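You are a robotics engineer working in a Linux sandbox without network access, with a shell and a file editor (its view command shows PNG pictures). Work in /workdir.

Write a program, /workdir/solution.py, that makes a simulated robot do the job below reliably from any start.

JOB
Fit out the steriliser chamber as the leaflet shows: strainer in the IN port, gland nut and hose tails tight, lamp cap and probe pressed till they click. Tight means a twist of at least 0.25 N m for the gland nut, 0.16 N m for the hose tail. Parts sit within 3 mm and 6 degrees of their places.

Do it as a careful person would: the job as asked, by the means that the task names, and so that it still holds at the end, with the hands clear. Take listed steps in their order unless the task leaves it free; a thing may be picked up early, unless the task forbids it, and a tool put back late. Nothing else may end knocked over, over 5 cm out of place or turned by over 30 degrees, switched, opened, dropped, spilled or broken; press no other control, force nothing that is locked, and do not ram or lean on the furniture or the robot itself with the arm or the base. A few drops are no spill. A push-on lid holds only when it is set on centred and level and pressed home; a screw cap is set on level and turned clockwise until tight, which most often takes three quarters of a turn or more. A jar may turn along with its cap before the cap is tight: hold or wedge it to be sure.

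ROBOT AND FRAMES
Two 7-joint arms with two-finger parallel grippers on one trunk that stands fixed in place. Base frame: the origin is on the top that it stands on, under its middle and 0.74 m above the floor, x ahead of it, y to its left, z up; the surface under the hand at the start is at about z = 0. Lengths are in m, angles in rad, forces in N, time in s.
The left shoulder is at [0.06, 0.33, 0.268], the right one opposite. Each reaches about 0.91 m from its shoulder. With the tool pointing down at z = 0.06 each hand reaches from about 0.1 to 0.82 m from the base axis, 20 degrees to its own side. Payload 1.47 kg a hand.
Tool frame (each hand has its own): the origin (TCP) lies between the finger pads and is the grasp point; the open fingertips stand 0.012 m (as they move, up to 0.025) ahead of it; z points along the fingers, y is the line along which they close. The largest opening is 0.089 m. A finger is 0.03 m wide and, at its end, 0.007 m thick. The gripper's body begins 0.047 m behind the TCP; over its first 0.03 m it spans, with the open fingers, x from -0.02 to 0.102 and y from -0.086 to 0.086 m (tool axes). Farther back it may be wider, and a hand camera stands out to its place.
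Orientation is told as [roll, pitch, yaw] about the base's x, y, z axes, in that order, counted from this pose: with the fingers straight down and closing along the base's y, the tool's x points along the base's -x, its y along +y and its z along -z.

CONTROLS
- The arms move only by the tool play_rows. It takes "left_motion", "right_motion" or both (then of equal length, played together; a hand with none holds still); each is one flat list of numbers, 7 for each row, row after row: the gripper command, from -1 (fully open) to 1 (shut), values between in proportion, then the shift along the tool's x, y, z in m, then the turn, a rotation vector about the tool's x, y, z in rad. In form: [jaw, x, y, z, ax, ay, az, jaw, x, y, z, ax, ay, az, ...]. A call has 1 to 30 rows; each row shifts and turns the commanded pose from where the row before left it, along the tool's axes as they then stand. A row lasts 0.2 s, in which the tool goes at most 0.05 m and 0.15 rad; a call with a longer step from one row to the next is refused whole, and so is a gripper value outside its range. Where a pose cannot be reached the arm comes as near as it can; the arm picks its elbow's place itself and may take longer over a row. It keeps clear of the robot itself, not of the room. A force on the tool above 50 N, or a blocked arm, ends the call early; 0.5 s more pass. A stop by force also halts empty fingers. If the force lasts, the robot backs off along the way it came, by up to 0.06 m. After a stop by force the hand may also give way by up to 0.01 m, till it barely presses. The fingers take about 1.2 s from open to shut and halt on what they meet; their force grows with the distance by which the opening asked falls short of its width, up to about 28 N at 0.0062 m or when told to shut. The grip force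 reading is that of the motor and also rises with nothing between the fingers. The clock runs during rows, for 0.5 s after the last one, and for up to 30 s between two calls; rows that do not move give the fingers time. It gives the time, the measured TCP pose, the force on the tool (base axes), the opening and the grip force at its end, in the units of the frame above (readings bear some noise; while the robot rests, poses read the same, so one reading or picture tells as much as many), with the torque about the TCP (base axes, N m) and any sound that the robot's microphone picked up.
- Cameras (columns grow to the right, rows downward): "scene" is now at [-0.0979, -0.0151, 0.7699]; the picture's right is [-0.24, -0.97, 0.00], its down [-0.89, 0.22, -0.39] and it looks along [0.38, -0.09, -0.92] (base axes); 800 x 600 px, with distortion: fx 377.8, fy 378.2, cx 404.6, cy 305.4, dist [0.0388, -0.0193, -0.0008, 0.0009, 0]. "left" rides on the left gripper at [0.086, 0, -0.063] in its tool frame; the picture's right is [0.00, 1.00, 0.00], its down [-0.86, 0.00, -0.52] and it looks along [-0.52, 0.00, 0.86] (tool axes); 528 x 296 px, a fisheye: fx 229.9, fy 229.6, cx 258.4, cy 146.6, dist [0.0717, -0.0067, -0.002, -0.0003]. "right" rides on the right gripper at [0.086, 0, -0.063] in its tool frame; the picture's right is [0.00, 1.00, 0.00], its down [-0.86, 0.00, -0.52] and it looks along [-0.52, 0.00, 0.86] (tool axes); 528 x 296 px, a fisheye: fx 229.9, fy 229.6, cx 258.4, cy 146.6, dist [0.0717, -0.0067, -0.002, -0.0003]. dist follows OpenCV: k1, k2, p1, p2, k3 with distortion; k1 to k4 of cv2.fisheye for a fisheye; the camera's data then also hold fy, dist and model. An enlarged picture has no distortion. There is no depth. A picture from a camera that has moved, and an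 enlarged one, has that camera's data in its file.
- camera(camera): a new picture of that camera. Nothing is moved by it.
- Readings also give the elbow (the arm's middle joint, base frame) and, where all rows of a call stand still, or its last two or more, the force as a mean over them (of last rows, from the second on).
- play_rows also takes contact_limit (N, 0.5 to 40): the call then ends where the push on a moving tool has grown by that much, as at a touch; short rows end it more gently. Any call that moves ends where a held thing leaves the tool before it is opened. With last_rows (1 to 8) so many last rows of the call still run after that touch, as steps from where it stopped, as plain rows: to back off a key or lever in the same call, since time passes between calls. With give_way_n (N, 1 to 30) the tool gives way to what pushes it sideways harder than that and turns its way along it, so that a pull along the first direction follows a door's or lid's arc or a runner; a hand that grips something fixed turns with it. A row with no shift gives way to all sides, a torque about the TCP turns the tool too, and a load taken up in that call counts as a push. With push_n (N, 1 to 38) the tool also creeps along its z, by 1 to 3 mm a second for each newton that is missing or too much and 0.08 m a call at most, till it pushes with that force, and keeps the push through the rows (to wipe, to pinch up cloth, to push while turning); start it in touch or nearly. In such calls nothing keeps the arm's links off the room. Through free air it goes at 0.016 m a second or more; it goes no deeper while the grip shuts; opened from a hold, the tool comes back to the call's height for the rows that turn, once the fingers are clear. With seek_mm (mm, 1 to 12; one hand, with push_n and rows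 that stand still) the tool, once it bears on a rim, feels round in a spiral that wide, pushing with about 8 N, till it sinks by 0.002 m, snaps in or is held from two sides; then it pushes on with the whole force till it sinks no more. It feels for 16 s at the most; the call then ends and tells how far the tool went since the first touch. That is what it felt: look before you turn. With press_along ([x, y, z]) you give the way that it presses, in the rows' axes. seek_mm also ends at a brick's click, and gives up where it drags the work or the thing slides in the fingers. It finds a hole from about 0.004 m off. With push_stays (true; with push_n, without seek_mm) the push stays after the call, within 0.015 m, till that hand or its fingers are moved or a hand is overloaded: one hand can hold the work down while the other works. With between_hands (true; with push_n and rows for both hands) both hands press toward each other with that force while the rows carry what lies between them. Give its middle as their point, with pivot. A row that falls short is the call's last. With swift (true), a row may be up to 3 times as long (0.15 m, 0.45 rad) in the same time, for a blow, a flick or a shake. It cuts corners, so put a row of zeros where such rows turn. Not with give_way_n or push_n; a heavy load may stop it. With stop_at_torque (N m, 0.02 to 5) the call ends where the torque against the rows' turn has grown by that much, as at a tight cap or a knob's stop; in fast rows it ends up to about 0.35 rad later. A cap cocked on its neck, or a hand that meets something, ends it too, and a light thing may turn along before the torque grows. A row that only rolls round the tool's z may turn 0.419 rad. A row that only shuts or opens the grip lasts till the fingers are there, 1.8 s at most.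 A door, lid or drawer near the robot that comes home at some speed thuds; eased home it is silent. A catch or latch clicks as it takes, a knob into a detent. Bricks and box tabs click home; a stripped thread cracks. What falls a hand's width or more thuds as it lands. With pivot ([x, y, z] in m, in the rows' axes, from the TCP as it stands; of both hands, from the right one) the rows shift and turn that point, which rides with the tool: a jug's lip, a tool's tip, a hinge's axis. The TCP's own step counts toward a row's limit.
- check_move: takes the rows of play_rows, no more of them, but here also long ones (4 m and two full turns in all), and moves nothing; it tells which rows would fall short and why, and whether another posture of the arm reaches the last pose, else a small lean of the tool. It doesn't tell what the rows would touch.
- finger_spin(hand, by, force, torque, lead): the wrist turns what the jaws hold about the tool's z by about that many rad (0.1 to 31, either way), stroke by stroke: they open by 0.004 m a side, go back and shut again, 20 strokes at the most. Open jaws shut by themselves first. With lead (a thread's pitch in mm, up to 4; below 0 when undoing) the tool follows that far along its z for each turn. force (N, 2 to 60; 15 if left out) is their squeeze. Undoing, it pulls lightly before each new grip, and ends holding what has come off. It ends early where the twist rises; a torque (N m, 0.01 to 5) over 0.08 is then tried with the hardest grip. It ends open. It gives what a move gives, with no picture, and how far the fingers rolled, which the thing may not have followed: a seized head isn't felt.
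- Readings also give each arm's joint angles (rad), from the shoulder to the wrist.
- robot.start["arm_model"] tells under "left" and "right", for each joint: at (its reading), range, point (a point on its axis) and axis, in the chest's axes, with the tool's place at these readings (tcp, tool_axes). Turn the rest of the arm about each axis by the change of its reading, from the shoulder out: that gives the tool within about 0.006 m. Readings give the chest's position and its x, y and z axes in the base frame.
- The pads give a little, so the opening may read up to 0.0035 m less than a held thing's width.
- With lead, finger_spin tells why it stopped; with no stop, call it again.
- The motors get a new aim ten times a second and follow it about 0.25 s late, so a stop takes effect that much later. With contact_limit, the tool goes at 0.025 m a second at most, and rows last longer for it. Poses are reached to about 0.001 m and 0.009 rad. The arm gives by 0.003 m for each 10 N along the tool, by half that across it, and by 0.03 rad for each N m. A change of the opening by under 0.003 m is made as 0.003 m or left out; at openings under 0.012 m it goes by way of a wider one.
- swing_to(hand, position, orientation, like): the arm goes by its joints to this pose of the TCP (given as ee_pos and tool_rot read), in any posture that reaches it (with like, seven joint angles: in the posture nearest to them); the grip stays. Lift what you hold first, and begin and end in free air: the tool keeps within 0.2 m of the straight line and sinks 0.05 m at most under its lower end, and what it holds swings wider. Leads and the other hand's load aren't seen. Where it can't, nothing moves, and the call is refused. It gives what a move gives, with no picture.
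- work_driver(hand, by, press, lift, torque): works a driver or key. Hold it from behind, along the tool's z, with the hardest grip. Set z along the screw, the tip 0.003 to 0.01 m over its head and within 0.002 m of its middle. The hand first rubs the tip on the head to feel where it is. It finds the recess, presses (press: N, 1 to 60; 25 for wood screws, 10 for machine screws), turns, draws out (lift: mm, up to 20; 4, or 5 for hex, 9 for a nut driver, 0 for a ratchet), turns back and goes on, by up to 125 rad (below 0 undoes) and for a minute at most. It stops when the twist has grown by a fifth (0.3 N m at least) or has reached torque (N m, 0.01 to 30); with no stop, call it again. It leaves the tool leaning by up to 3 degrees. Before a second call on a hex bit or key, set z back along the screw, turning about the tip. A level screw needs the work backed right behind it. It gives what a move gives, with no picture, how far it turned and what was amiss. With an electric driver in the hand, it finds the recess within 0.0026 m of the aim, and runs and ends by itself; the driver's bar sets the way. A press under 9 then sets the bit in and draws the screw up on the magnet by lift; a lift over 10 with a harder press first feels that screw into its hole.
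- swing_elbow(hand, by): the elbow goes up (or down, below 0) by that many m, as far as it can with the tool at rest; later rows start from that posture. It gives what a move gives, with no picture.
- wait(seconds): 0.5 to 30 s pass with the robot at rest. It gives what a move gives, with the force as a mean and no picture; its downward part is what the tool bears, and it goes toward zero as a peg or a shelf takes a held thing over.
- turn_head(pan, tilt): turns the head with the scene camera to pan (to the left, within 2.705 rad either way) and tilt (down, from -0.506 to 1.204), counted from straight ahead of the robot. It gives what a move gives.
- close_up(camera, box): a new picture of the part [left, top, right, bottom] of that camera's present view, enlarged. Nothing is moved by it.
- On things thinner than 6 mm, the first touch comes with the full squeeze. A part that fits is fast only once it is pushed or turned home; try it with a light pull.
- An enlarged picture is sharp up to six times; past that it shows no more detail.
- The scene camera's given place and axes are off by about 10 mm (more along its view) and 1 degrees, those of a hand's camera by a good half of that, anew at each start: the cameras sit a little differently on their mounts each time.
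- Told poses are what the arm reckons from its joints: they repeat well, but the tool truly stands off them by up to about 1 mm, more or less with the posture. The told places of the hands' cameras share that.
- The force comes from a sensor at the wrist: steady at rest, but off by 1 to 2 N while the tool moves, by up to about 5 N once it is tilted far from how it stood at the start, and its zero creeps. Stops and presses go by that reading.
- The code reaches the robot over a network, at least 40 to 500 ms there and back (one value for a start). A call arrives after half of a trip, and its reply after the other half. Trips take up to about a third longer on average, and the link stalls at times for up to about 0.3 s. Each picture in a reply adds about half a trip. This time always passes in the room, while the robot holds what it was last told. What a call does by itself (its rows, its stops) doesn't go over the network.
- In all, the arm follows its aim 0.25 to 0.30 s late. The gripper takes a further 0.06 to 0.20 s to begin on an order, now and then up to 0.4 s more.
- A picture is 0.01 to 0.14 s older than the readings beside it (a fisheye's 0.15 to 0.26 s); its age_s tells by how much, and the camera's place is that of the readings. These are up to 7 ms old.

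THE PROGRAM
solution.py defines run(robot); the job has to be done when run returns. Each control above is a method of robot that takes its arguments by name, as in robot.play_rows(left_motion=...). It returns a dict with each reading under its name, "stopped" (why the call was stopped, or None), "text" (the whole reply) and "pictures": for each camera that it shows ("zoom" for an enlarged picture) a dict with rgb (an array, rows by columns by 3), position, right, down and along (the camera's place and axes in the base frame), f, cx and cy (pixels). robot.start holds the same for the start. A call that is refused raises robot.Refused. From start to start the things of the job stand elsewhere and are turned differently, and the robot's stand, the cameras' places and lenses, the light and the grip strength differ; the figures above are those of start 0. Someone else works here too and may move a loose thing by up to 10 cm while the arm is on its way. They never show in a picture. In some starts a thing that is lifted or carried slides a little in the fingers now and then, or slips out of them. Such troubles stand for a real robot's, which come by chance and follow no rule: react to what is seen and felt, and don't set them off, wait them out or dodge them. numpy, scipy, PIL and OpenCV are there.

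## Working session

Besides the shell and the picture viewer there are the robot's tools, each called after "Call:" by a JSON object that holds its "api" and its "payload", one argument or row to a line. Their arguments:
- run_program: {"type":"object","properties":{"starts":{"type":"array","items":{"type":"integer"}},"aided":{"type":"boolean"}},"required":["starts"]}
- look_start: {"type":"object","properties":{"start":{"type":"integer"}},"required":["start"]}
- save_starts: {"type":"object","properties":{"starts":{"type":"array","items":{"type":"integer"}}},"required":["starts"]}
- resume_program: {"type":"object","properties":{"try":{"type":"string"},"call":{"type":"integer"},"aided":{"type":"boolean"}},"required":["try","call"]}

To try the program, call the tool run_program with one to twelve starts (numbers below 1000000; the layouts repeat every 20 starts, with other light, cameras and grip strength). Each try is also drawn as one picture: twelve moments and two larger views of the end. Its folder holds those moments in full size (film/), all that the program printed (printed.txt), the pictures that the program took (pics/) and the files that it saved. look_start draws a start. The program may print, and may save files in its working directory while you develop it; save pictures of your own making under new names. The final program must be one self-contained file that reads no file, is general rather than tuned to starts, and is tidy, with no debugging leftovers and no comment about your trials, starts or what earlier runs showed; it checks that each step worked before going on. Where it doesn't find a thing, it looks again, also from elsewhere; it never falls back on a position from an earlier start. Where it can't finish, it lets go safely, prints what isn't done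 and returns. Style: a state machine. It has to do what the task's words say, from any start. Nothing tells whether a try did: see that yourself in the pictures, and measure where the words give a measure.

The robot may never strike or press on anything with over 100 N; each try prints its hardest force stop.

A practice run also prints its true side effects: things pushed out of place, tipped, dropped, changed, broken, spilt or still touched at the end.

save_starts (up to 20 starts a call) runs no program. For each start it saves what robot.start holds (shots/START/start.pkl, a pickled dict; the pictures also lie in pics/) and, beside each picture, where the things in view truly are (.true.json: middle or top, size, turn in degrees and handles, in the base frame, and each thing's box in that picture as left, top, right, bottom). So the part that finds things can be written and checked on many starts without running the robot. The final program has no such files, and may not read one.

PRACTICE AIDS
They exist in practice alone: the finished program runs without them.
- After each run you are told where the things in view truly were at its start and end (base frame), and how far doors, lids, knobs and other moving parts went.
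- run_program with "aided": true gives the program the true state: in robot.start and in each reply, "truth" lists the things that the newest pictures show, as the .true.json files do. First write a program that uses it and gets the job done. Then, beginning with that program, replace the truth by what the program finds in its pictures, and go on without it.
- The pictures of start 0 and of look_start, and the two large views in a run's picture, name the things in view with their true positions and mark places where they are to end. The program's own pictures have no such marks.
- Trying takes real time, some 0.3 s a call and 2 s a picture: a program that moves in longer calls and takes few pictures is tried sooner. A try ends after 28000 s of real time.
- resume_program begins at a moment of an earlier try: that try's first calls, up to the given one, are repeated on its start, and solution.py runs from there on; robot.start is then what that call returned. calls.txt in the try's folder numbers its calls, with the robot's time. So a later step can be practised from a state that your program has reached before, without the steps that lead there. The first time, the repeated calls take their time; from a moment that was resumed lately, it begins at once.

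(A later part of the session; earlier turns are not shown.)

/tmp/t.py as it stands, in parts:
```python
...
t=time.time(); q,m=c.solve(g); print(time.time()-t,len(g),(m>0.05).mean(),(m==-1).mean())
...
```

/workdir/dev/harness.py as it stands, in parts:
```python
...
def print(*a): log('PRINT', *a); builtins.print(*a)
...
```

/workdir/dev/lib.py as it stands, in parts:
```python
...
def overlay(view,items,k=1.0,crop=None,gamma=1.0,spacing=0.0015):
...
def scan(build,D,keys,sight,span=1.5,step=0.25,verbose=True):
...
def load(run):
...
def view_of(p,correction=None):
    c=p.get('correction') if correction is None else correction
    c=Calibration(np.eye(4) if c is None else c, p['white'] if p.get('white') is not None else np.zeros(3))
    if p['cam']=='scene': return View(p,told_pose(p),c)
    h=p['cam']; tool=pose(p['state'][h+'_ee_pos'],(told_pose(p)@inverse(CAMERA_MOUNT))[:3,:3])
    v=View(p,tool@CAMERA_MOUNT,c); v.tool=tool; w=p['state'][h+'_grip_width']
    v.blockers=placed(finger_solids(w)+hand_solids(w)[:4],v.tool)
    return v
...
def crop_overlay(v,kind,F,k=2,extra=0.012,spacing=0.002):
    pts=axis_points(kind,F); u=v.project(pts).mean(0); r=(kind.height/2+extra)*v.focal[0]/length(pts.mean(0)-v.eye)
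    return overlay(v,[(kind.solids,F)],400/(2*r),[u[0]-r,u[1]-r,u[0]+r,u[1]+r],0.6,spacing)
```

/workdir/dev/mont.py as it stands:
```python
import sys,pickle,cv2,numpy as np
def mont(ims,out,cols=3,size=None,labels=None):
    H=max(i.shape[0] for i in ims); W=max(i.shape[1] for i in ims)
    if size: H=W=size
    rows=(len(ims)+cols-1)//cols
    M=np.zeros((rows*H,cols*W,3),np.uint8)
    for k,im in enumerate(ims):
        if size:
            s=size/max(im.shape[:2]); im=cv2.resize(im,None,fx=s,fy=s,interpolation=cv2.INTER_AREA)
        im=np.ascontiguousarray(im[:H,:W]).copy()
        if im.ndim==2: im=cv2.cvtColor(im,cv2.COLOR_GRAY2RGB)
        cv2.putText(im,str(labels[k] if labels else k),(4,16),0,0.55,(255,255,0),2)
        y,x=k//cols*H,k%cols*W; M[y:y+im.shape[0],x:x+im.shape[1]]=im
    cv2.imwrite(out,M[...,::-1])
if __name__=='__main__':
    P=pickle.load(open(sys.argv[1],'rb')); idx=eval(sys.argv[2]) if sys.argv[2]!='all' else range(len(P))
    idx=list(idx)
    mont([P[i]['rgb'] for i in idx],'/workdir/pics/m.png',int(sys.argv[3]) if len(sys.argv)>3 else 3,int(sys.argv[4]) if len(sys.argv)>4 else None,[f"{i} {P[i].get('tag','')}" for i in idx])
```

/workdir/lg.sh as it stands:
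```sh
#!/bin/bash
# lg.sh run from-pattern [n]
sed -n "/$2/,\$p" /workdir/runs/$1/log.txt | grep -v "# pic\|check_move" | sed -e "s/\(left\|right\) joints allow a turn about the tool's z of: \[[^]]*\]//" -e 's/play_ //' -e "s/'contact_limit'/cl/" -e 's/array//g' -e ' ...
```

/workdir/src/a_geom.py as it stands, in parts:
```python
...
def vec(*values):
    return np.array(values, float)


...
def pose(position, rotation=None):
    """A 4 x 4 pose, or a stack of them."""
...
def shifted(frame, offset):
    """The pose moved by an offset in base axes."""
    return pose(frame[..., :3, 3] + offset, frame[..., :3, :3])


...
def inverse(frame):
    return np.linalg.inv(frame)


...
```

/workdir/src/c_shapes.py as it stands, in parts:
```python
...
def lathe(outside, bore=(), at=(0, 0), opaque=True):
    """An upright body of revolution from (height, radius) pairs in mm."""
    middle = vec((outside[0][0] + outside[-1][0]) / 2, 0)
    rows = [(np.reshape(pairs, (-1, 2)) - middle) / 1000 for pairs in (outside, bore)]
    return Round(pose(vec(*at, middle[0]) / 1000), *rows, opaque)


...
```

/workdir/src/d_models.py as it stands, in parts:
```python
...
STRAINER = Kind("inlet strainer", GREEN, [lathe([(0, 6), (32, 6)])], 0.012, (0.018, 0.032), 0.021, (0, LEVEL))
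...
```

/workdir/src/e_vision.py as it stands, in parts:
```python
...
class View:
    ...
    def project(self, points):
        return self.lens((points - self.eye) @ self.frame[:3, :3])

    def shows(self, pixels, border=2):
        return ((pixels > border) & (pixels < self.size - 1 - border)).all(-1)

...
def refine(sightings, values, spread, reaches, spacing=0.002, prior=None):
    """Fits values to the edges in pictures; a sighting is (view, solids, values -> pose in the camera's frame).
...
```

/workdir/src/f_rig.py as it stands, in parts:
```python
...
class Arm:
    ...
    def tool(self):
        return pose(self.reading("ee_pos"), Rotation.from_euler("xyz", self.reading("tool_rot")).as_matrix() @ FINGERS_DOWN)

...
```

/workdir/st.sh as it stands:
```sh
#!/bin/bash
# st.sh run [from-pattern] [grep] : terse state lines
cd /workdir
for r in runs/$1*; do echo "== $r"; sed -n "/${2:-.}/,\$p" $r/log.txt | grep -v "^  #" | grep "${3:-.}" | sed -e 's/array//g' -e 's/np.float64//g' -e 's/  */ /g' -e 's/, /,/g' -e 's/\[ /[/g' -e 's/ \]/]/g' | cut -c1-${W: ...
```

```bash
cd /workdir && ./lg.sh 028_start0 "STATE insert tail" 46 200 | sed -e "s/'stop_at_torque'/sat/" -e 's/stopped in row.*/STOP/' | cut -c1-175
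```

```text
STATE insert tail call 382 time 739.5 real 2118
 # 383 742.5 swing r p [468.6,-156.5,385.9] [0.0,0.006,2.608] F [0.4,0.7,0.0] T [-0.08,0.07,0.0] w 0.0317 27.3 
 # 384 745.5 swing r p [320.9,9.3,107.8] [0.0,-0.004,-2.094] F [0.4,0.7,-0.1] T [-0.08,0.05,0.01] w 0.0317 27.4 
MEASURE hose tail 0.38 mouth-nom [-0.5 -0.8 -0.2] foot-mouth [ 0.6 0.2 13.9] axis [0.002 0.004] est-true (([-1.3,-1.7,-0.3]),0)
 # 387 748.6 r (1,[-0.9,0.1,9.7],[-0.0,0.0,0.0]) p [320.1,8.5,98.5] [0.0,-0.004,-2.094] F [0.2,0.6,0.0] T [-0.07,0.02,0.0] w 0.0317 27.1 
 # 388 752.2 r (14,[-0.0,-0.0,20.2],[0.0,0.0,0.0]) {cl: 4.0} p [319.7,8.9,80.0] [0.0,-0.002,-2.094] F [0.0,0.4,0.5] T [-0.09,0.07,0.02] w 0.0317 26.6 | STOP
INSERTED hose tail tight on IN [-0.5 -0.2 52. ]
STATE screw tail call 388 time 752.2 real 2160
 # 389 754.3 r (6,[-0.0,0.0,0.1],[-0.0,-0.0,0.5]) {sat: 0.12} p [319.5,9.1,79.9] [-0.001,-0.002,-2.597] F [-2.3,0.1,0.6] T [-0.06,0.1,0.04] w 0.0317 27.3 
 # 390 755.7 r (1,[0.0,0.0,0.0],[0.0,0.0,0.0]) p [320.4,9.1,80.0] [-0.001,-0.002,-2.599] F [0.4,0.8,0.1] T [-0.09,0.05,0.0] w 0.0408 0.0 
 # 391 757.7 r (6,[0.0,-0.1,0.5],[0.0,-0.0,-2.0]) p [320.4,9.1,80.0] [-0.001,-0.002,-0.592] F [0.6,0.6,0.0] T [-0.06,0.1,0.0] w 0.0408 0.0 
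 # 392 759.3 r (1,[0.0,0.0,0.0],[0.0,0.0,0.0]) p [320.4,9.3,80.0] [0.0,-0.002,-0.595] F [1.0,1.2,0.0] T [-0.08,0.1,0.0] w 0.0307 24.0 
 # 393 764.3 r (21,[0.0,0.0,0.5],[0.0,0.0,2.0]) {sat: 0.12} p [319.8,9.4,79.6] [0.001,-0.003,-2.601] F [-2.5,0.7,1.1] T [-0.11,0.05,0.03] w 0.0307 24.4 
 # 394 765.5 r (1,[0.0,0.0,0.0],[0.0,0.0,0.0]) p [320.4,9.2,79.8] [-0.002,0.002,-2.595] F [0.5,0.7,0.1] T [-0.08,0.06,-0.01] w 0.0403 0.0 
 # 395 767.6 r (6,[0.0,0.0,0.0],[0.0,0.0,-2.0]) p [320.3,9.3,79.7] [-0.002,0.005,-0.592] F [0.5,0.7,0.2] T [-0.1,0.06,-0.01] w 0.0403 0.1 
 # 396 769.2 r (1,[0.0,0.0,0.0],[0.0,0.0,0.0]) p [320.2,9.5,79.6] [-0.002,0.005,-0.592] F [1.4,1.8,0.3] T [-0.13,0.09,0.02] w 0.0312 23.3 
 # 397 774.2 r (21,[0.0,0.0,0.5],[0.0,0.0,2.0]) {sat: 0.12} p [319.8,9.4,79.2] [-0.007,0.0,-2.597] F [-1.6,1.2,0.2] T [-0.02,0.09,0.01] w 0.0312 23.4 
 # 398 775.6 r (1,[0.0,0.0,0.0],[0.0,0.0,0.0]) p [321.0,9.5,79.6] [-0.001,-0.002,-2.597] F [0.4,0.6,0.1] T [-0.08,0.05,0.01] w 0.0408 0.0 
 # 399 777.6 r (6,[0.0,0.0,0.0],[0.0,0.0,-2.0]) p [320.2,9.3,79.5] [0.0,-0.002,-0.594] F [0.6,0.9,0.1] T [-0.12,0.07,0.0] w 0.0408 0.1 
 # 400 779.0 r (1,[0.0,0.0,0.0],[0.0,0.0,0.0]) p [320.5,9.4,79.5] [0.0,-0.002,-0.597] F [1.1,1.6,0.2] T [-0.11,0.07,0.01] w 0.0317 26.1 
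 # 401 784.0 r (21,[0.0,0.0,0.5],[0.0,0.0,2.0]) {sat: 0.12} p [319.6,9.3,79.2] [0.0,-0.004,-2.599] F [-2.0,1.6,0.2] T [-0.05,0.03,0.04] w 0.0317 26.1 
 # 402 785.3 r (1,[0.0,0.0,0.0],[0.0,0.0,0.0]) p [320.7,9.3,79.9] [0.0,-0.004,-2.599] F [0.4,0.7,0.0] T [-0.09,0.05,0.0] w 0.04 0.2 
 # 403 787.5 r (6,[0.0,0.0,0.0],[0.0,0.0,-2.0]) p [320.0,9.2,79.5] [0.0,-0.003,-0.595] F [0.5,0.5,0.5] T [-0.05,0.07,0.0] w 0.04 0.0 
 # 404 789.1 r (1,[0.0,0.0,0.0],[0.0,0.0,0.0]) p [320.4,9.3,79.6] [0.002,-0.004,-0.599] F [1.1,1.9,0.7] T [-0.07,0.02,0.01] w 0.032 26.3 
 # 405 794.1 r (21,[0.0,0.0,0.5],[0.0,0.0,2.0]) {sat: 0.12} p [319.5,9.2,79.2] [0.0,-0.002,-2.601] F [-2.5,0.7,1.1] T [-0.1,0.05,0.02] w 0.032 25.5 
 # 406 795.2 r (1,[0.0,0.0,0.0],[0.0,0.0,0.0]) p [320.5,9.4,79.2] [0.0,-0.002,-2.601] F [0.2,0.8,0.4] T [-0.11,0.03,-0.01] w 0.04 0.0 
 # 407 797.2 r (6,[0.0,0.0,0.0],[0.0,0.0,-2.0]) p [320.2,9.4,79.3] [0.002,0.0,-0.599] F [0.5,0.6,0.1] T [-0.08,0.08,0.01] w 0.04 0.0 
 # 408 798.6 r (1,[0.0,0.0,0.0],[0.0,0.0,0.0]) p [320.4,9.3,79.5] [0.001,0.0,-0.6] F [0.8,1.0,0.3] T [-0.1,0.08,0.0] w 0.032 25.0 
 # 409 803.6 r (21,[0.0,0.0,0.0],[0.0,0.0,2.0]) {sat: 0.12} p [319.6,9.3,79.0] [0.002,-0.004,-2.599] F [-1.9,1.3,0.4] T [-0.06,0.05,0.04] w 0.032 24.7 
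 # 410 804.8 r (1,[0.0,0.0,0.0],[0.0,0.0,0.0]) p [320.5,9.5,79.4] [0.002,-0.004,-2.599] F [0.4,0.5,-0.1] T [-0.04,0.04,0.01] w 0.04 0.1 
 # 411 806.8 r (6,[0.0,0.0,0.0],[0.0,0.0,-2.0]) p [320.7,8.8,79.5] [0.002,0.0,-0.601] F [0.5,0.8,0.4] T [-0.1,0.07,-0.01] w 0.04 0.0 
 # 412 808.4 r (1,[0.0,0.0,0.0],[0.0,0.0,0.0]) p [320.5,9.1,79.7] [0.002,0.0,-0.597] F [0.7,1.5,0.3] T [-0.08,0.06,-0.01] w 0.0317 24.1 
 # 413 813.4 r (21,[0.0,0.0,0.0],[0.0,0.0,2.0]) {sat: 0.12} p [319.8,9.4,79.3] [-0.003,-0.003,-2.6] F [-2.3,0.6,1.0] T [-0.09,0.05,0.03] w 0.0312 24.4 
 # 414 814.8 r (1,[0.0,0.0,0.0],[0.0,0.0,0.0]) p [320.2,9.4,79.4] [0.002,0.004,-2.602] F [0.6,0.8,0.5] T [-0.11,0.08,-0.01] w 0.0397 0.0 
 # 415 816.8 r (6,[0.0,0.0,0.0],[0.0,0.0,-2.0]) p [320.6,9.4,79.5] [0.0,-0.002,-0.599] F [0.3,0.7,0.4] T [-0.09,0.03,0.0] w 0.0397 0.1 
 # 416 818.3 r (1,[0.0,0.0,0.0],[0.0,0.0,0.0]) p [320.2,9.4,79.5] [0.0,-0.002,-0.602] F [-0.1,0.2,0.6] T [-0.13,0.04,0.01] w 0.0307 23.7 
 # 417 823.3 r (21,[0.0,0.0,0.0],[0.0,0.0,2.0]) {sat: 0.12} p [320.0,9.6,78.9] [-0.002,-0.004,-2.602] F [-2.3,0.1,1.2] T [-0.06,0.04,0.04] w 0.0307 24.3 
 # 418 824.5 r (1,[0.0,0.0,0.0],[0.0,0.0,0.0]) p [320.3,9.2,79.4] [0.0,-0.004,-2.602] F [0.5,0.5,0.3] T [-0.05,0.06,0.0] w 0.0403 0.0 
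 # 419 826.5 r (6,[0.0,0.0,0.0],[0.0,0.0,-2.0]) p [320.7,9.0,79.2] [0.0,-0.002,-0.602] F [0.4,0.8,0.2] T [-0.1,0.04,0.0] w 0.0403 0.0 
 # 420 827.9 r (1,[0.0,0.0,0.0],[0.0,0.0,0.0]) p [320.7,9.2,79.2] [0.0,-0.002,-0.604] F [0.6,1.0,0.3] T [-0.07,0.04,0.01] w 0.0317 23.5 
 # 421 832.9 r (21,[0.0,0.0,0.0],[0.0,0.0,2.0]) {sat: 0.12} p [319.5,9.2,78.8] [-0.002,-0.004,-2.604] F [-2.0,1.6,0.2] T [-0.1,0.06,0.03] w 0.0317 23.0 
 # 422 834.3 r (1,[0.0,0.0,0.0],[0.0,0.0,0.0]) p [320.6,9.1,79.7] [-0.002,-0.004,-2.604] F [0.6,0.7,0.2] T [-0.08,0.09,0.01] w 0.0397 0.0 
 # 423 836.3 r (6,[0.0,0.0,0.0],[0.0,0.0,-2.0]) p [320.1,9.0,79.5] [0.0,-0.004,-0.599] F [0.2,0.6,0.3] T [-0.09,0.01,0.01] w 0.0397 0.0 
 # 424 837.6 r (1,[0.0,0.0,0.0],[0.0,0.0,0.0]) p [320.4,9.3,79.7] [0.0,-0.004,-0.6] F [0.8,1.5,0.5] T [-0.08,0.03,0.01] w 0.032 25.3 
 # 425 843.0 r (21,[0.0,0.0,0.0],[0.0,0.0,2.0]) {sat: 0.12} p [319.9,9.3,79.2] [0.0,-0.005,-2.602] F [-0.7,0.6,0.1] T [-0.04,0.02,-0.01] w 0.032 25.8 | STOP
 # 426 844.7 r (1,[0.0,0.0,0.0],[0.0,0.0,0.0]) p [319.9,9.3,79.1] [0.0,-0.005,-2.602] F [0.2,0.6,-0.1] T [-0.08,0.03,0.0] w 0.04 0.0 
```

```bash
cd /workdir && ./lg.sh 028_start0 "STATE screw nut" 200 200 | sed -e "s/'stop_at_torque'/sat/" -e 's/stopped in row.*/STOP/' | cut -c1-175 | awk 'NR<16 || (NR>88 && NR<106)'
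```

```text
STATE screw nut call 142 time 282.5 real 758
 # 143 286.4 r (15,[-0.2,1.3,0.5],[0.0,0.0,1.5]) {sat: 0.12} p [321.2,-70.3,128.5] [0.0,-0.005,-3.072] F [-1.9,3.5,-2.0] T [-0.04,-0.02,0.02] w 0.0499 27.2 
 # 144 288.5 r (1,[0.0,0.0,0.0],[0.0,0.0,0.0]) p [321.2,-70.3,128.4] [0.0,-0.004,-3.073] F [0.1,0.5,0.1] T [-0.05,0.01,-0.01] w 0.0579 0.0 
 # 145 290.5 r (5,[-0.7,-0.6,-0.8],[-0.0,0.0,-1.5]) p [320.8,-70.5,129.6] [0.0,-0.003,-1.571] F [-0.1,0.5,-0.1] T [-0.02,-0.02,-0.01] w 0.0579 0.0 
 # 146 291.9 r (1,[0.0,0.0,0.0],[0.0,0.0,0.0]) p [320.0,-71.4,129.7] [-0.003,-0.003,-1.571] F [-2.5,0.5,1.2] T [-0.07,0.07,0.01] w 0.0499 25.8 
 # 147 298.7 r (30,[0.0,0.0,0.9],[0.0,0.0,2.9]) {sat: 0.12} p [319.7,-69.6,128.7] [0.0,0.0,1.813] F [-2.9,4.2,0.1] T [0.07,-0.03,0.04] w 0.0499 25.1 
 # 148 299.7 r (1,[0.0,0.0,0.0],[0.0,0.0,0.1]) {sat: 0.12} p [319.7,-69.6,128.6] [-0.002,-0.002,1.717] F [-2.2,4.0,-0.1] T [-0.05,-0.02,0.03] w 0.0499 24.8 
 # 149 301.3 r (1,[0.0,0.0,0.0],[0.0,0.0,0.0]) p [319.8,-69.5,128.7] [-0.004,-0.002,1.715] F [0.2,0.5,0.0] T [-0.07,0.01,-0.01] w 0.0579 0.1 
 # 150 303.9 r (9,[0.0,0.0,0.0],[0.0,0.0,-3.0]) p [321.0,-70.7,129.8] [0.002,0.002,-1.565] F [-0.1,0.6,0.0] T [-0.09,-0.03,-0.01] w 0.0579 0.2 
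 # 151 305.5 r (1,[0.0,0.0,0.0],[0.0,0.0,0.0]) p [320.0,-70.6,129.8] [-0.002,0.002,-1.567] F [-2.6,0.8,1.1] T [-0.12,0.08,0.0] w 0.0493 23.2 
 # 152 313.1 r (30,[0.0,0.0,0.9],[0.0,0.0,2.9]) {sat: 0.12} p [320.1,-70.3,129.1] [0.003,-0.003,1.815] F [-2.7,3.3,-0.1] T [0.04,-0.01,0.04] w 0.0493 23.2 
 # 153 314.1 r (1,[0.0,0.0,0.0],[0.0,0.0,0.1]) {sat: 0.12} p [320.0,-70.2,129.0] [0.002,0.0,1.719] F [-3.0,4.1,0.1] T [0.05,-0.02,0.03] w 0.0488 22.4 
 # 154 315.9 r (1,[0.0,0.0,0.0],[0.0,0.0,0.0]) p [320.1,-70.2,129.0] [0.002,0.0,1.717] F [-0.1,0.5,0.0] T [-0.06,-0.03,-0.01] w 0.0579 0.0 
 # 155 318.5 r (9,[0.0,0.0,0.0],[0.0,0.0,-3.0]) p [320.9,-71.1,130.0] [0.002,0.0,-1.566] F [0.2,0.7,0.0] T [-0.07,0.03,-0.01] w 0.0579 0.0 
 # 156 319.5 r (1,[0.2,-0.6,2.7],[0.0,-0.0,0.01]) p [319.8,-70.4,126.9] [0.0,-0.002,-1.569] F [0.0,0.6,0.0] T [-0.07,-0.01,-0.01] w 0.0579 0.1 
 # 230 437.1 r (4,[2.3,-0.4,-3.4],[-0.0,-0.02,0.36]) {sat: 0.12} p [319.1,-68.9,120.1] [0.003,0.024,2.065] F [-0.7,0.4,0.2] T [0.01,-0.01,-0.14] w 0.0488 27.5 | STOP
 # 231 438.2 r (4,[2.3,-0.4,-3.4],[-0.0,-0.02,0.35]) {sat: 0.12} p [319.1,-68.8,120.1] [0.002,0.024,2.065] F [0.1,1.1,1.3] T [-0.27,0.58,-0.15] w 0.0488 27.2 | STOP
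 # 232 439.2 r (4,[2.4,-0.4,-3.4],[-0.0,-0.02,0.35]) {sat: 0.12} p [319.1,-68.9,120.1] [0.004,0.023,2.058] F [0.2,0.5,0.8] T [-0.17,0.34,-0.18] w 0.0488 27.3 | STOP
 # 233 440.3 r (4,[2.3,-0.5,-3.4],[-0.0,-0.02,0.35]) {sat: 0.12} p [319.2,-68.7,120.1] [0.002,0.023,2.058] F [-0.6,1.5,0.2] T [0.05,-0.44,-0.1] w 0.0488 28.0 | STOP
 # 234 441.4 r (4,[2.5,-0.3,-3.4],[-0.0,-0.02,0.35]) {sat: 0.12} p [319.3,-69.0,120.2] [0.004,0.023,2.056] F [-0.3,-0.8,1.7] T [-0.1,0.18,-0.17] w 0.0488 27.4 | STOP
 # 235 442.9 r (1,[0.0,0.0,0.0],[0.0,0.0,0.0]) p [319.3,-68.9,120.2] [0.002,0.024,2.058] F [0.0,0.7,0.2] T [-0.08,-0.01,-0.01] w 0.0576 0.0 
 # 236 445.3 r (8,[0.7,1.4,-3.3],[0.03,-0.0,-2.65]) p [320.2,-70.3,123.0] [0.005,0.004,-1.564] F [0.2,0.6,0.1] T [-0.08,0.03,-0.01] w 0.0576 0.1 
 # 237 447.2 r (1,[0.0,0.0,0.0],[0.0,0.0,0.0]) p [320.0,-70.3,123.0] [0.003,0.004,-1.568] F [1.4,1.0,0.1] T [-0.26,0.38,-0.15] w 0.0483 26.9 
 # 238 448.3 r (30,[0.0,0.0,0.0],[0.0,0.0,2.9]) {sat: 0.12} p [320.0,-70.1,123.0] [0.002,0.003,-1.58] F [-0.7,2.1,0.1] T [-0.02,-0.31,-0.28] w 0.0483 27.4 | STOP
 # 239 449.4 r (30,[0.2,0.5,-0.6],[-0.0,-0.0,2.99]) {sat: 0.12} p [320.0,-70.0,123.0] [0.002,0.005,-1.588] F [1.2,1.5,0.8] T [0.03,0.7,-0.1] w 0.0483 27.3 | STOP
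 # 240 450.5 r (30,[0.2,0.6,-0.6],[-0.01,-0.0,2.98]) {sat: 0.12} p [320.0,-69.9,123.0] [0.002,0.005,-1.595] F [0.2,1.9,0.0] T [-0.27,-0.5,-0.41] w 0.0483 27.4 | STOP
 # 241 451.5 r (30,[0.1,0.7,-0.6],[-0.01,-0.0,2.98]) {sat: 0.12} p [320.1,-69.8,123.0] [0.0,0.005,-1.599] F [-0.7,1.0,1.0] T [0.02,0.15,0.05] w 0.0483 27.3 | STOP
 # 242 452.6 r (30,[0.1,0.7,-0.6],[-0.01,-0.0,2.97]) {sat: 0.12} p [320.0,-69.6,123.3] [0.0,0.007,-1.6] F [-1.0,1.9,0.6] T [0.05,0.02,0.08] w 0.0483 28.0 | STOP
 # 243 453.6 r (1,[-1.2,0.4,-0.3],[-0.0,-0.01,0.06]) p [320.0,-70.1,123.3] [0.002,-0.002,-1.63] F [0.8,3.4,0.1] T [-0.1,0.13,0.85] w 0.0488 27.8 
 # 244 454.8 r (1,[0.0,0.0,0.0],[0.0,0.0,0.0]) p [320.0,-71.5,122.9] [0.002,0.0,-1.66] F [0.3,0.7,-0.1] T [-0.08,0.06,-0.02] w 0.0579 0.2 
SCREWED gland nut tight [19.56 0.86 0. 3. ]
STATE check nut call 244 time 454.8 real 1404
```

```bash
cd /workdir && ./lg.sh 028_start0 "# 425 " 12 330 | sed -e "s/'stop_at_torque'/sat/" | cut -c1-330 | sed -e 's/stopped in row/stop/' | head -12; echo; ./lg.sh 028_start0 "# 156 " 12 200 | sed -e "s/'stop_at_torque'/sat/" -e 's/stopped in row.*/STOP/' | cut -c1-175; grep -l "stop_at_torque" runs/0[01]*/log.txt runs/02[01]*/log.txt
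```

```text
 # 425 843.0 r (21,[0.0,0.0,0.0],[0.0,0.0,2.0]) {sat: 0.12} p [319.9,9.3,79.2] [0.0,-0.005,-2.602] F [-0.7,0.6,0.1] T [-0.04,0.02,-0.01] w 0.032 25.8 | stop 21 (right hand): the torque grew by the amount asked; the commanded pose is now the measured one
 # 426 844.7 r (1,[0.0,0.0,0.0],[0.0,0.0,0.0]) p [319.9,9.3,79.1] [0.0,-0.005,-2.602] F [0.2,0.6,-0.1] T [-0.08,0.03,0.0] w 0.04 0.0 
 # 427 846.8 r (6,[-0.2,0.2,1.7],[-0.01,0.0,-2.01]) p [319.6,9.4,77.7] [0.0,-0.003,-0.594] F [0.2,0.5,0.0] T [-0.05,0.02,0.01] w 0.04 0.0 
 # 428 848.2 r (1,[0.0,0.0,0.0],[0.0,0.0,0.0]) p [320.1,9.6,77.7] [-0.002,-0.004,-0.592] F [0.4,0.5,0.4] T [-0.08,0.06,0.01] w 0.032 25.4 
 # 429 849.4 r (21,[0.0,0.0,0.0],[0.0,0.0,2.0]) {sat: 0.12} p [320.1,9.6,77.7] [-0.002,-0.003,-0.656] F [0.0,0.7,0.4] T [-0.06,0.03,-0.17] w 0.032 26.3 | stop 3 (right hand): the torque grew by the amount asked; the commanded pose is now the measured one
 # 430 850.5 r (20,[-0.5,0.0,0.2],[0.0,0.0,1.94]) {sat: 0.12} p [320.1,9.6,77.7] [-0.002,-0.004,-0.681] F [0.0,0.9,0.3] T [-0.09,0.01,-0.17] w 0.032 26.0 | stop 2 (right hand): the torque grew by the amount asked; the commanded pose is now the measured one
 # 431 851.6 r (20,[-0.5,0.0,0.2],[0.0,0.0,1.91]) {sat: 0.12} p [320.1,9.6,77.7] [-0.002,-0.005,-0.712] F [0.2,0.7,0.2] T [-0.06,0.05,-0.18] w 0.032 25.5 | stop 2 (right hand): the torque grew by the amount asked; the commanded pose is now the measured one
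 # 432 852.8 r (19,[-0.5,0.0,0.2],[0.0,0.01,1.88]) {sat: 0.12} p [320.1,9.6,77.7] [-0.002,-0.005,-0.74] F [0.4,0.6,0.1] T [-0.08,0.04,-0.06] w 0.032 25.5 | stop 2 (right hand): the torque grew by the amount asked; the commanded pose is now the measured one
 # 433 853.8 r (19,[-0.5,0.0,0.2],[0.0,0.01,1.86]) {sat: 0.12} p [320.1,9.6,77.7] [-0.002,-0.005,-0.754] F [0.4,0.7,0.5] T [-0.06,0.07,-0.21] w 0.032 25.3 | stop 2 (right hand): the torque grew by the amount asked; the commanded pose is now the measured one
 # 434 855.0 r (19,[-0.5,0.0,0.2],[0.0,0.01,1.84]) {sat: 0.12} p [320.1,9.6,77.7] [-0.002,-0.005,-0.782] F [0.0,0.8,0.3] T [-0.08,0.02,-0.24] w 0.032 25.5 | stop 2 (right hand): the torque grew by the amount asked; the commanded pose is now the measured one
 # 435 856.1 r (19,[-0.5,0.0,0.2],[0.0,0.01,1.81]) {sat: 0.12} p [320.1,9.6,77.7] [0.0,-0.005,-0.798] F [0.2,0.8,0.3] T [-0.06,0.04,-0.25] w 0.032 25.5 | stop 2 (right hand): the torque grew by the amount asked; the commanded pose is now the measured one
 # 436 857.1 r (18,[-0.5,0.0,0.2],[0.0,0.0,1.8]) {sat: 0.12} p [320.1,9.6,77.7] [0.0,-0.005,-0.818] F [0.1,0.6,0.2] T [-0.05,0.04,-0.23] w 0.032 26.0 | stop 2 (right hand): the torque grew by the amount asked; the commanded pose is now the measured one

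 # 156 319.5 r (1,[0.2,-0.6,2.7],[0.0,-0.0,0.01]) p [319.8,-70.4,126.9] [0.0,-0.002,-1.569] F [0.0,0.6,0.0] T [-0.07,-0.01,-0.01] w 0.0579 0.1 
 # 157 320.9 r (1,[0.0,0.0,0.0],[0.0,0.0,0.0]) p [320.1,-70.0,127.3] [0.0,0.0,-1.569] F [0.2,0.7,0.7] T [-0.08,-0.01,0.0] w 0.0493 22.1 
 # 158 330.1 r (30,[0.0,0.0,0.9],[0.0,0.0,2.9]) {sat: 0.12} p [320.1,-70.3,126.4] [0.002,0.0,1.81] F [1.4,1.7,0.1] T [-0.05,-0.03,-0.03] w 0.0493 22.0 
 # 159 331.8 r (1,[0.0,0.0,0.0],[0.0,0.0,0.1]) {sat: 0.12} p [320.1,-70.3,126.4] [0.001,0.0,1.714] F [1.6,2.0,-2.9] T [-0.02,-0.02,-0.01] w 0.0493 22.6 
 # 160 333.8 r (1,[0.0,0.0,0.0],[0.0,0.0,0.0]) p [320.1,-70.4,127.2] [0.001,0.0,1.714] F [0.3,0.7,0.0] T [-0.08,0.05,0.0] w 0.0584 0.0 
 # 161 336.6 r (9,[0.0,0.0,0.0],[0.0,0.0,-3.0]) p [320.0,-70.7,126.6] [-0.002,-0.003,-1.568] F [0.3,0.7,-0.1] T [-0.1,0.05,0.0] w 0.0584 0.0 
 # 162 338.2 r (1,[0.0,0.0,0.0],[0.0,0.0,0.0]) p [320.1,-70.7,126.8] [-0.002,-0.003,-1.569] F [1.0,0.8,0.4] T [-0.09,0.03,0.0] w 0.0499 24.7 
 # 163 347.8 r (30,[0.0,0.0,0.9],[0.0,0.0,2.9]) {sat: 0.12} p [319.8,-69.8,126.0] [0.0,-0.004,1.819] F [1.0,3.7,0.0] T [-0.1,0.04,0.04] w 0.0499 24.4 
 # 164 348.7 r (1,[0.0,0.0,0.0],[0.0,0.0,0.1]) {sat: 0.12} p [319.9,-69.7,125.9] [0.0,0.0,1.716] F [0.0,3.8,-0.2] T [-0.09,0.01,0.04] w 0.0499 24.3 
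 # 165 350.1 r (1,[0.0,0.0,0.0],[0.0,0.0,0.0]) p [320.2,-70.8,127.0] [0.0,0.0,1.714] F [0.1,0.6,-0.2] T [-0.08,0.01,-0.01] w 0.0579 0.1 
 # 166 352.7 r (9,[0.0,0.0,0.0],[0.0,0.0,-3.0]) p [319.9,-70.4,127.2] [0.002,-0.002,-1.564] F [0.4,0.6,0.0] T [-0.06,0.05,-0.01] w 0.0579 0.0 
 # 167 354.3 r (1,[0.0,0.0,0.0],[0.0,0.0,0.0]) p [320.2,-70.8,126.9] [0.002,-0.002,-1.567] F [0.7,0.3,0.1] T [-0.03,-0.01,-0.02] w 0.0496 24.6 
runs/013_start0/log.txt
runs/013_start1/log.txt
runs/013_start3/log.txt
runs/013_start5/log.txt
runs/013_start6/log.txt
runs/013_start7/log.txt
```

```bash
cd /workdir && f() { sed -e "s/'stop_at_torque'/sat/" -e 's/stopped in row [0-9]* ([a-z]* hand)/STOP/' -e 's/the torque grew.*/TORQUE/' | cut -c1-${1:-190}; }; ./lg.sh 028_start0 "# 168 " 9 300 | f; echo; for s in 0 1 2 3; do ./lg.sh 028_start$s "STATE insert cap" 14 300 | grep "cl:\|heard\|INS\|PRESS" | f 230; done; grep -h "heard" runs/028_start*/log.txt | grep -o "heard.*" | sort | uniq -c; grep -h "truly\|lamp cap" runs/01[3-9]*/log.txt | grep -o "lamp cap[^|]*" | tail -3 | cut -c1-200
```

```text
 # 168 363.1 r (30,[0.0,0.0,0.9],[0.0,0.0,2.9]) {sat: 0.12} p [320.0,-70.0,125.7] [0.005,-0.002,1.82] F [1.1,3.6,0.0] T [-0.09,0.04,0.04] w 0.0496 24.1 
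 # 169 364.1 r (1,[0.0,0.0,0.0],[0.0,0.0,0.1]) {sat: 0.12} p [320.1,-70.0,125.7] [0.004,-0.003,1.722] F [0.8,4.2,-0.1] T [-0.04,0.03,0.03] w 0.0496 24.1 
 # 170 365.5 r (1,[0.0,0.0,0.0],[0.0,0.0,0.0]) p [320.0,-71.0,126.8] [0.004,-0.003,1.722] F [0.0,0.5,-0.1] T [-0.06,-0.01,-0.01] w 0.0589 0.0 
 # 171 368.2 r (9,[0.0,0.0,0.0],[0.0,0.0,-3.0]) p [319.9,-70.8,127.1] [-0.002,-0.001,-1.564] F [0.0,0.7,-0.2] T [-0.08,-0.02,0.0] w 0.0589 0.0 
 # 172 369.1 r (1,[-0.1,0.4,2.7],[-0.0,0.0,0.01]) p [319.6,-71.3,123.8] [-0.003,-0.004,-1.573] F [0.1,0.7,0.0] T [-0.08,0.01,0.0] w 0.0589 0.0 
 # 173 371.3 r (1,[0.0,0.0,0.0],[0.0,0.0,0.0]) p [319.9,-71.2,124.0] [-0.002,-0.002,-1.573] F [0.3,0.7,0.3] T [-0.09,0.01,0.0] w 0.0483 26.9 
 # 174 377.5 r (30,[0.0,0.0,0.8],[0.0,0.0,2.9]) {sat: 0.12} p [319.7,-70.1,123.2] [0.0,-0.003,2.389] F [-3.2,-0.7,1.8] T [0.07,-0.23,-0.32] w 0.0483 27.8 | STOP: TORQUE
 # 175 378.6 r (7,[1.0,-0.2,-0.4],[0.0,0.0,0.68]) {sat: 0.12} p [319.6,-70.0,123.0] [0.0,-0.003,2.38] F [-0.3,2.9,0.9] T [-0.71,0.58,-0.17] w 0.0483 27.7 | STOP: TORQUE
 # 176 379.6 r (7,[1.1,-0.2,-0.6],[0.0,0.0,0.67]) {sat: 0.12} p [319.6,-70.0,122.8] [0.002,-0.001,2.368] F [-0.7,0.6,-0.2] T [0.62,-0.52,-0.37] w 0.0483 27.2 | STOP: TORQUE

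 # 290 542.8 r (12,[-0.4,0.0,16.9],[0.0,0.0,0.0]) {cl: 4.0} p [320.9,-71.3,161.5] [0.0,0.021,2.354] F [0.5,0.6,0.1] T [-0.08,0.08,0.01] w 0.0275 26.9 
 # 291 545.4 r (8,[-0.3,0.0,10.6],[0.0,0.0,0.0]) {cl: 5} p [320.6,-70.7,153.2] [0.0,0.021,2.354] F [-0.7,0.8,0.9] T [-0.09,0.08,-0.01] w 0.0275 26.7 | STOP: TOUCH
INSERTED lamp cap clicked on [ -0.3 0.6 120.3]
INSPECT lamp cap 0.7 (([-0.7,-0.6, 2. ]),([ 0.,101.])) true ([0.32,-0.07,0.136],np.float64(2.5),0)
 # 268 483.5 r (12,[-0.3,0.0,17.1],[0.0,0.0,0.0]) {cl: 4.0} p [370.5,-20.2,161.3] [-0.001,0.021,-2.887] F [0.0,0.3,-0.2] T [-0.04,0.0,0.0] w 0.0277 16.8 
 # 269 486.0 r (8,[-0.2,0.0,10.8],[0.0,0.0,0.0]) {cl: 5} p [370.3,-20.0,152.6] [-0.001,0.021,-2.887] F [-1.1,-0.3,0.6] T [-0.05,0.02,-0.01] w 0.0277 16.6 | STOP: TOUCH
INSERTED lamp cap clicked on [ 0.1 0.2 120.1]
INSPECT lamp cap 0.67 (([ 0.1,-0.3, 0.6]),([ 0.,43.])) true ([0.37,-0.02,0.136],np.float64(2.5),0)
 # 399 638.1 r (12,[-0.4,-0.0,17.2],[0.0,0.0,0.0]) {cl: 4.0} p [270.1,-69.8,161.3] [0.002,0.025,2.355] F [0.6,-0.2,0.0] T [0.03,0.07,-0.01] w 0.0272 16.1 
 # 400 640.5 r (8,[-0.2,-0.0,10.5],[0.0,0.0,0.0]) {cl: 5} p [269.9,-69.6,152.6] [0.002,0.025,2.355] F [-0.1,0.1,1.1] T [0.01,0.08,-0.01] w 0.0272 16.2 | STOP: TOUCH
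INSERTED lamp cap clicked on [ 0.2 0.1 119.8]
INSPECT lamp cap 0.65 (([-0.2, 0.2, 0.7]),([ 0.,-71.])) true ([0.27,-0.07,0.136],np.float64(2.5),0)
 # 352 628.4 r (12,[-0.3,-0.0,16.8],[0.0,0.0,0.0]) {cl: 4.0} p [370.3,-69.5,161.0] [0.002,0.016,-2.349] F [0.3,-0.4,-0.1] T [0.07,0.05,-0.01] w 0.0276 16.6 
 # 353 631.1 r (8,[-0.2,-0.0,10.9],[0.0,0.0,0.0]) {cl: 5} p [371.0,-68.8,153.1] [0.002,0.017,-2.349] F [-0.4,-1.0,1.4] T [0.06,0.02,0.0] w 0.0272 16.2 | STOP: TOUCH
INSERTED lamp cap clicked on [ 0.8 0.6 121. ]
INSPECT lamp cap 0.67 (([-0.2, 0.1, 2.2]),([ 0.,-111.])) true ([0.37,-0.07,0.136],np.float64(2.5),0)
lamp cap right tilt -0.5 cost 2.0 fits False take [ 120.4 -434.2   34. ] put [ 157.6 -564.2   33.5]
lamp cap right tilt 0.0 cost 1.0 fits True take [ 379.  -461.    33.2] put [ 370.  -120.   152.7]
lamp cap right tilt 0.0 cost 1.1 fits True take [ 347.  -601.    33.2] put [ 370.  -170.   152.7]
```

```bash
cd /workdir && W=150 ./st.sh 028_start2 "STATE choose seal" "PLAN\|PRINT\|MEASURE\|INS\|EASED\|PRESSED" | head -42
```

```text
== runs/028_start2
PLAN sleeve seal left tilt 0.0 cost 2.6 fits True take [91.4 -51.4 26.4] put [269.8 -70.2 138.4]
MEASURE sleeve seal 0.55 mouth-nom [-0.7 -0.1 0.1] foot-mouth [-0.2 0.3 14.1] axis [-0.008 0.] est-true (([-1.3,0.1,-0.8]),0)
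INSERTED seal over the sleeve [-0.1 0.2 117.6]
INSPECT sleeve seal 0.72 (([-1.3,0.1,7.8]),([23.,-59.])) true ([0.27,-0.071,0.117],(8.0),23)
EASED 0.4
INSPECT sleeve seal 0.62 (([-1.3,0.7,-0.5]),([0.,1.])) true ([0.269,-0.069,0.109],(0.0),0)
PLAN gland nut left tilt 0.0 cost 1.4 fits True take [261.8 -225.7 26.6] put [269.8 -70.2 123.6]
MEASURE gland nut 0.5 mouth-nom [0.3 -0.1 0.] foot-mouth [0.2 -0.4 14.8] axis [0. 0.] est-true (([0.1,0.3,0.9]),0)
INSERTED gland nut tight [-0.1 0.7 102.5]
INSPECT gland nut 0.57 (([0.1,-0. ,0.3]),([0.,-12.])) true ([0.27,-0.07,0.108],(0.0),0)
PLAN purple lamp left tilt -0.2 cost 1.3 fits True take [275.3 190.3 136.5] put [270. -70. 152.5]
MEASURE purple lamp 0.38 mouth-nom [0.1 -0.5 -0.] foot-mouth [1. 3.8 14.1] axis [-0.007 -0.013] est-true (([-0.6,-0.7,1.6]),1)
INSERTED lamp in the sleeve [-0.3 0.7 23.7]
INSPECT purple lamp 0.69 (([-0.2,-0.2,-1.7]),([0.,138.])) true ([0.269,-0.07,0.081],(-0.5),0)
PLAN lamp cap NONE
PRINT CHOOSE: there is no way to take the lamp cap
PLAN lamp cap left tilt 0.2 cost 2.5 fits False take [167.5 -143.6 33.3] put [439.9 -300.3 33.3]
PLAN lamp cap right tilt 0.0 cost 1.1 fits True take [440.5 -299.9 32.7] put [269.8 -70.2 150.7]
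MEASURE lamp cap 0.57 mouth-nom [-0. 0.2 -0.1] foot-mouth [-0.2 -0.2 14.] axis [0.017 -0.013] est-true (([-0.1,-0.4,-0.5]),0)
MEASURE lamp cap 0.59 mouth-nom [-0.1 0.2 0.1] foot-mouth [0.1 0.5 13.9] axis [0.001 -0.006] est-true (([-0.1,0.4,-0.6]),1)
INSERTED lamp cap clicked on [0.2 0.1 119.8]
INSPECT lamp cap 0.65 (([-0.2,0.2,0.7]),([0.,-71.])) true ([0.27,-0.07,0.136],(2.5),0)
PLAN inlet strainer right tilt 0.0 cost 2.0 fits True take [172.3 113. 45.9] put [269.7 9.8 82.4]
MEASURE inlet strainer 0.52 mouth-nom [0.5 -0.2 0.2] foot-mouth [-3.7 3.7 10.2] axis [0.021 -0.023] est-true (([-1.2,2. ,-3.5]),0)
MEASURE inlet strainer 0.56 mouth-nom [0.5 -0.3 0.2] foot-mouth [-0.3 0.4 13.7] axis [-0.001 0.004] est-true (([-2.1,2. ,-3.1]),2)
INSERTED strainer in the IN port [11.6 -6.7 37.1]
INSPECT inlet strainer 0.14 False true ([0.368,0.013,0.006],(-44.0),90)
INSPECT inlet strainer 0.26 (([0.3,-0.1,-1.5]),([0.,-53.])) true ([0.368,0.013,0.006],(-44.0),90)
PLAN hose tail right tilt 1.02 cost 2.0 fits False take [298.1 -335.1 31.8] put [395.9 -355.3 27.8]
PLAN hose tail right tilt 0.0 cost 1.6 fits True take [400.5 -339.8 27.5] put [269.7 9.8 77.5]
MEASURE hose tail 0.32 mouth-nom [0.1 -0.3 -0.1] foot-mouth [0.1 0.4 14.8] axis [-0.003 0.005] est-true (([-0.1,0.1,-0.3]),0)
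INSERTED hose tail tight on IN [0.5 0.2 52.4]
PRINT SCREW: the hose tail does not get tight
INSPECT hose tail 0.45 (([0.3,0.1,-2.1]),([0.,32.])) true ([0.27,0.01,0.071],(-2.0),0)
PRINT SCREW: the hose tail does not get tight
INSPECT hose tail 0.46 (([0.2,-0. ,-2.3]),([0.,25.])) true ([0.27,0.01,0.071],(-2.0),0)
```

```bash
cd /workdir && grep -h -o "heard[^|]*" runs/0[01]*/log.txt | sort | uniq -c | sort -rn | head -5; cd dev && cat > s3.py <<'E'
from lib import *
ims=[];labs=[]
for r in ('028_start0','028_start2','028_start1','028_start3'):
    P=load(r)
    M=[p for p in P if p['tag'].startswith('strainer') and 'measure' in p['tag']]
    for p in M[:1]:
        v=view_of(p); F=v.tool@p['hold']
        ims.append(overlay(v,[(STRAINER.solids,F)],1,gamma=0.7,spacing=0.002)); labs.append(r[-1])
    if r[-1]=='2':
        for p in [p for p in P if p['tag'].startswith('strainer') and 'inspect' in p['tag']]:
            v=view_of(p); ims.append(overlay(v,[],1,gamma=0.7)); labs.append('insp')
    pickle.dump([p for p in P if 'measure' in p['tag'] or 'inspect' in p['tag']][:60],open(f'/workdir/dev/MI_{r}.pkl','wb'))
mont(ims,'/workdir/pics/m.png',3,400,labs)
E
python3 s3.py
```

```text
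      5 heard: snap
      1 heard: thud 
      1 heard: thud
```

View /workdir/pics/m.png

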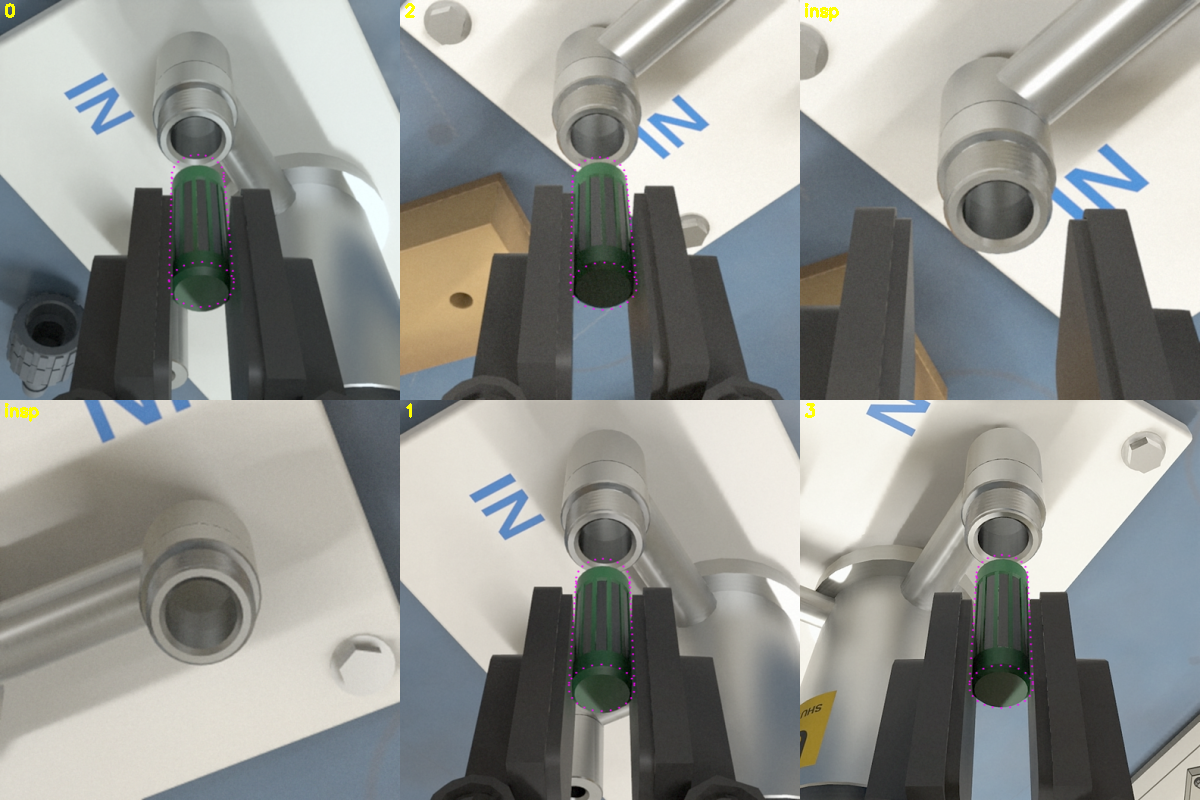

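```bash
cd /workdir/dev && cat > s4.py <<'E'
from lib import *
ims=[];S=[]
for r in ('028_start0','028_start1','028_start2','028_start3'):
    P=load(r)
    for p in [p for p in P if p['tag'].startswith('strainer') and 'locate' in p['tag']]:
        v=view_of(p); t=[t for t in p['truth'] if t['name']=='inlet strainer']
        if not t: continue
        F=pose(vec(*t[0]['centre'])*[1,1,0])
        if not v.shows(v.project(F[:3,3]),60): continue
        x,s=refine([(v,STRAINER.solids,lambda x:inverse(v.frame)@shifted(F,x))],np.zeros(3),vec(.002,.002,.0001),[0.002,0.001,0.0007],0.001)
        F=shifted(F,x); S.append((v,F)); ims.append(crop_overlay(v,STRAINER,F,extra=0.004))
    del P
mont(ims[:4],'/workdir/pics/m.png',4,320,['']*4)
E
python3 s4.py
```

```text
(no output)
```

View /workdir/pics/m.png

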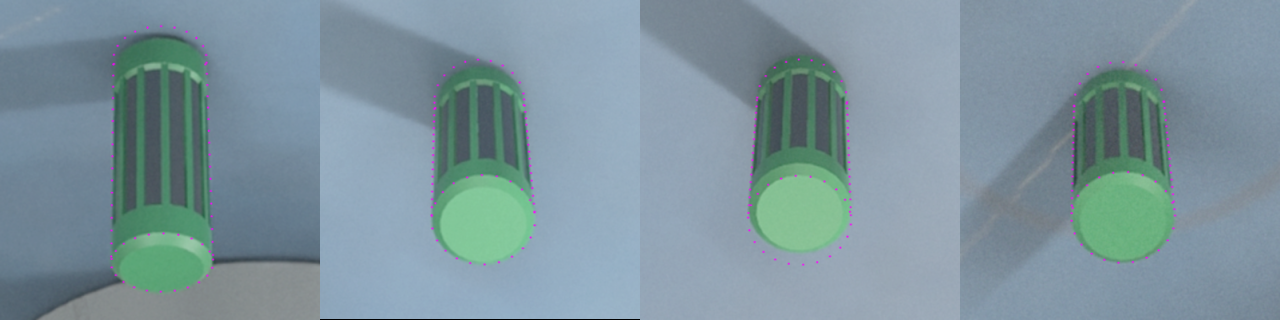

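```bash
cd /workdir/dev && cat > s4.py <<'E'
from lib import *
ims=[];S=[]
def build(D): return [lathe([(0,D['e']),(D['c'],D['r']),(D['b'],D['r']),(D['h']-D['b'],D['r']),(D['h']-D['c'],D['r']),(D['h'],D['e'])])]
D=dict(e=5,c=1.2,r=5.9,b=5.5,h=32)
V=[]
for r in ('028_start0','028_start1','028_start2','028_start3'):
    P=load(r)
    for p in [p for p in P if p['tag'].startswith('strainer') and 'locate' in p['tag']]:
        v=view_of(p); t=[t for t in p['truth'] if t['name']=='inlet strainer']
        if not t: continue
        F=pose(vec(*t[0]['centre'])*[1,1,0])
        if v.shows(v.project(F[:3,3]),60): V.append((v,F))
    del P
for it in range(3):
    S=[]
    for v,F in V:
        x,s=refine([(v,build(D),lambda x:inverse(v.frame)@shifted(F,x))],np.zeros(3),vec(.002,.002,.0001),[0.002,0.001,0.0007,0.0005],0.001)
        S.append((v,shifted(F,x))); print(round(s,2),(x*1e3).round(1),end=' ')
    print(); D=scan(build,D,'recbh',S,0.9,0.15,it==2)
STRAINER.solids=build(D)
mont([crop_overlay(v,STRAINER,F,extra=0.004) for v,F in S[:4]],'/workdir/pics/m.png',4,320,['']*4)
E
python3 s4.py
```

```text
0.58 [-0.1 -0.5  0. ] 0.67 [ 0.1 -0.2  0. ] 0.69 [ 0.9  0.2 -0. ] 0.54 [-0.1  0.1  0. ] 0.64 [ 0.2 -0.5  0. ] 
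0.67 [-0.1 -0.5  0. ] 0.72 [ 0.2 -0.2  0. ] 0.7 [ 0.9  0.2 -0. ] 0.58 [-0.2  0.1  0. ] 0.67 [ 0.1 -0.5  0. ] 
0.67 [-0.1 -0.5  0. ] 0.73 [ 0.2 -0.2  0. ] 0.69 [ 0.9  0.2 -0. ] 0.58 [-0.2  0.2  0. ] 0.66 [ 0.1 -0.5  0. ] 
r 5.95 -> 5.95 contrast 1.962
e 4.97 -> 4.98 contrast 1.064
c 0.92 -> 0.94 contrast 1.048
b 4.84 -> 4.84 contrast 1.03
h 31.96 -> 31.96 contrast 1.091
```

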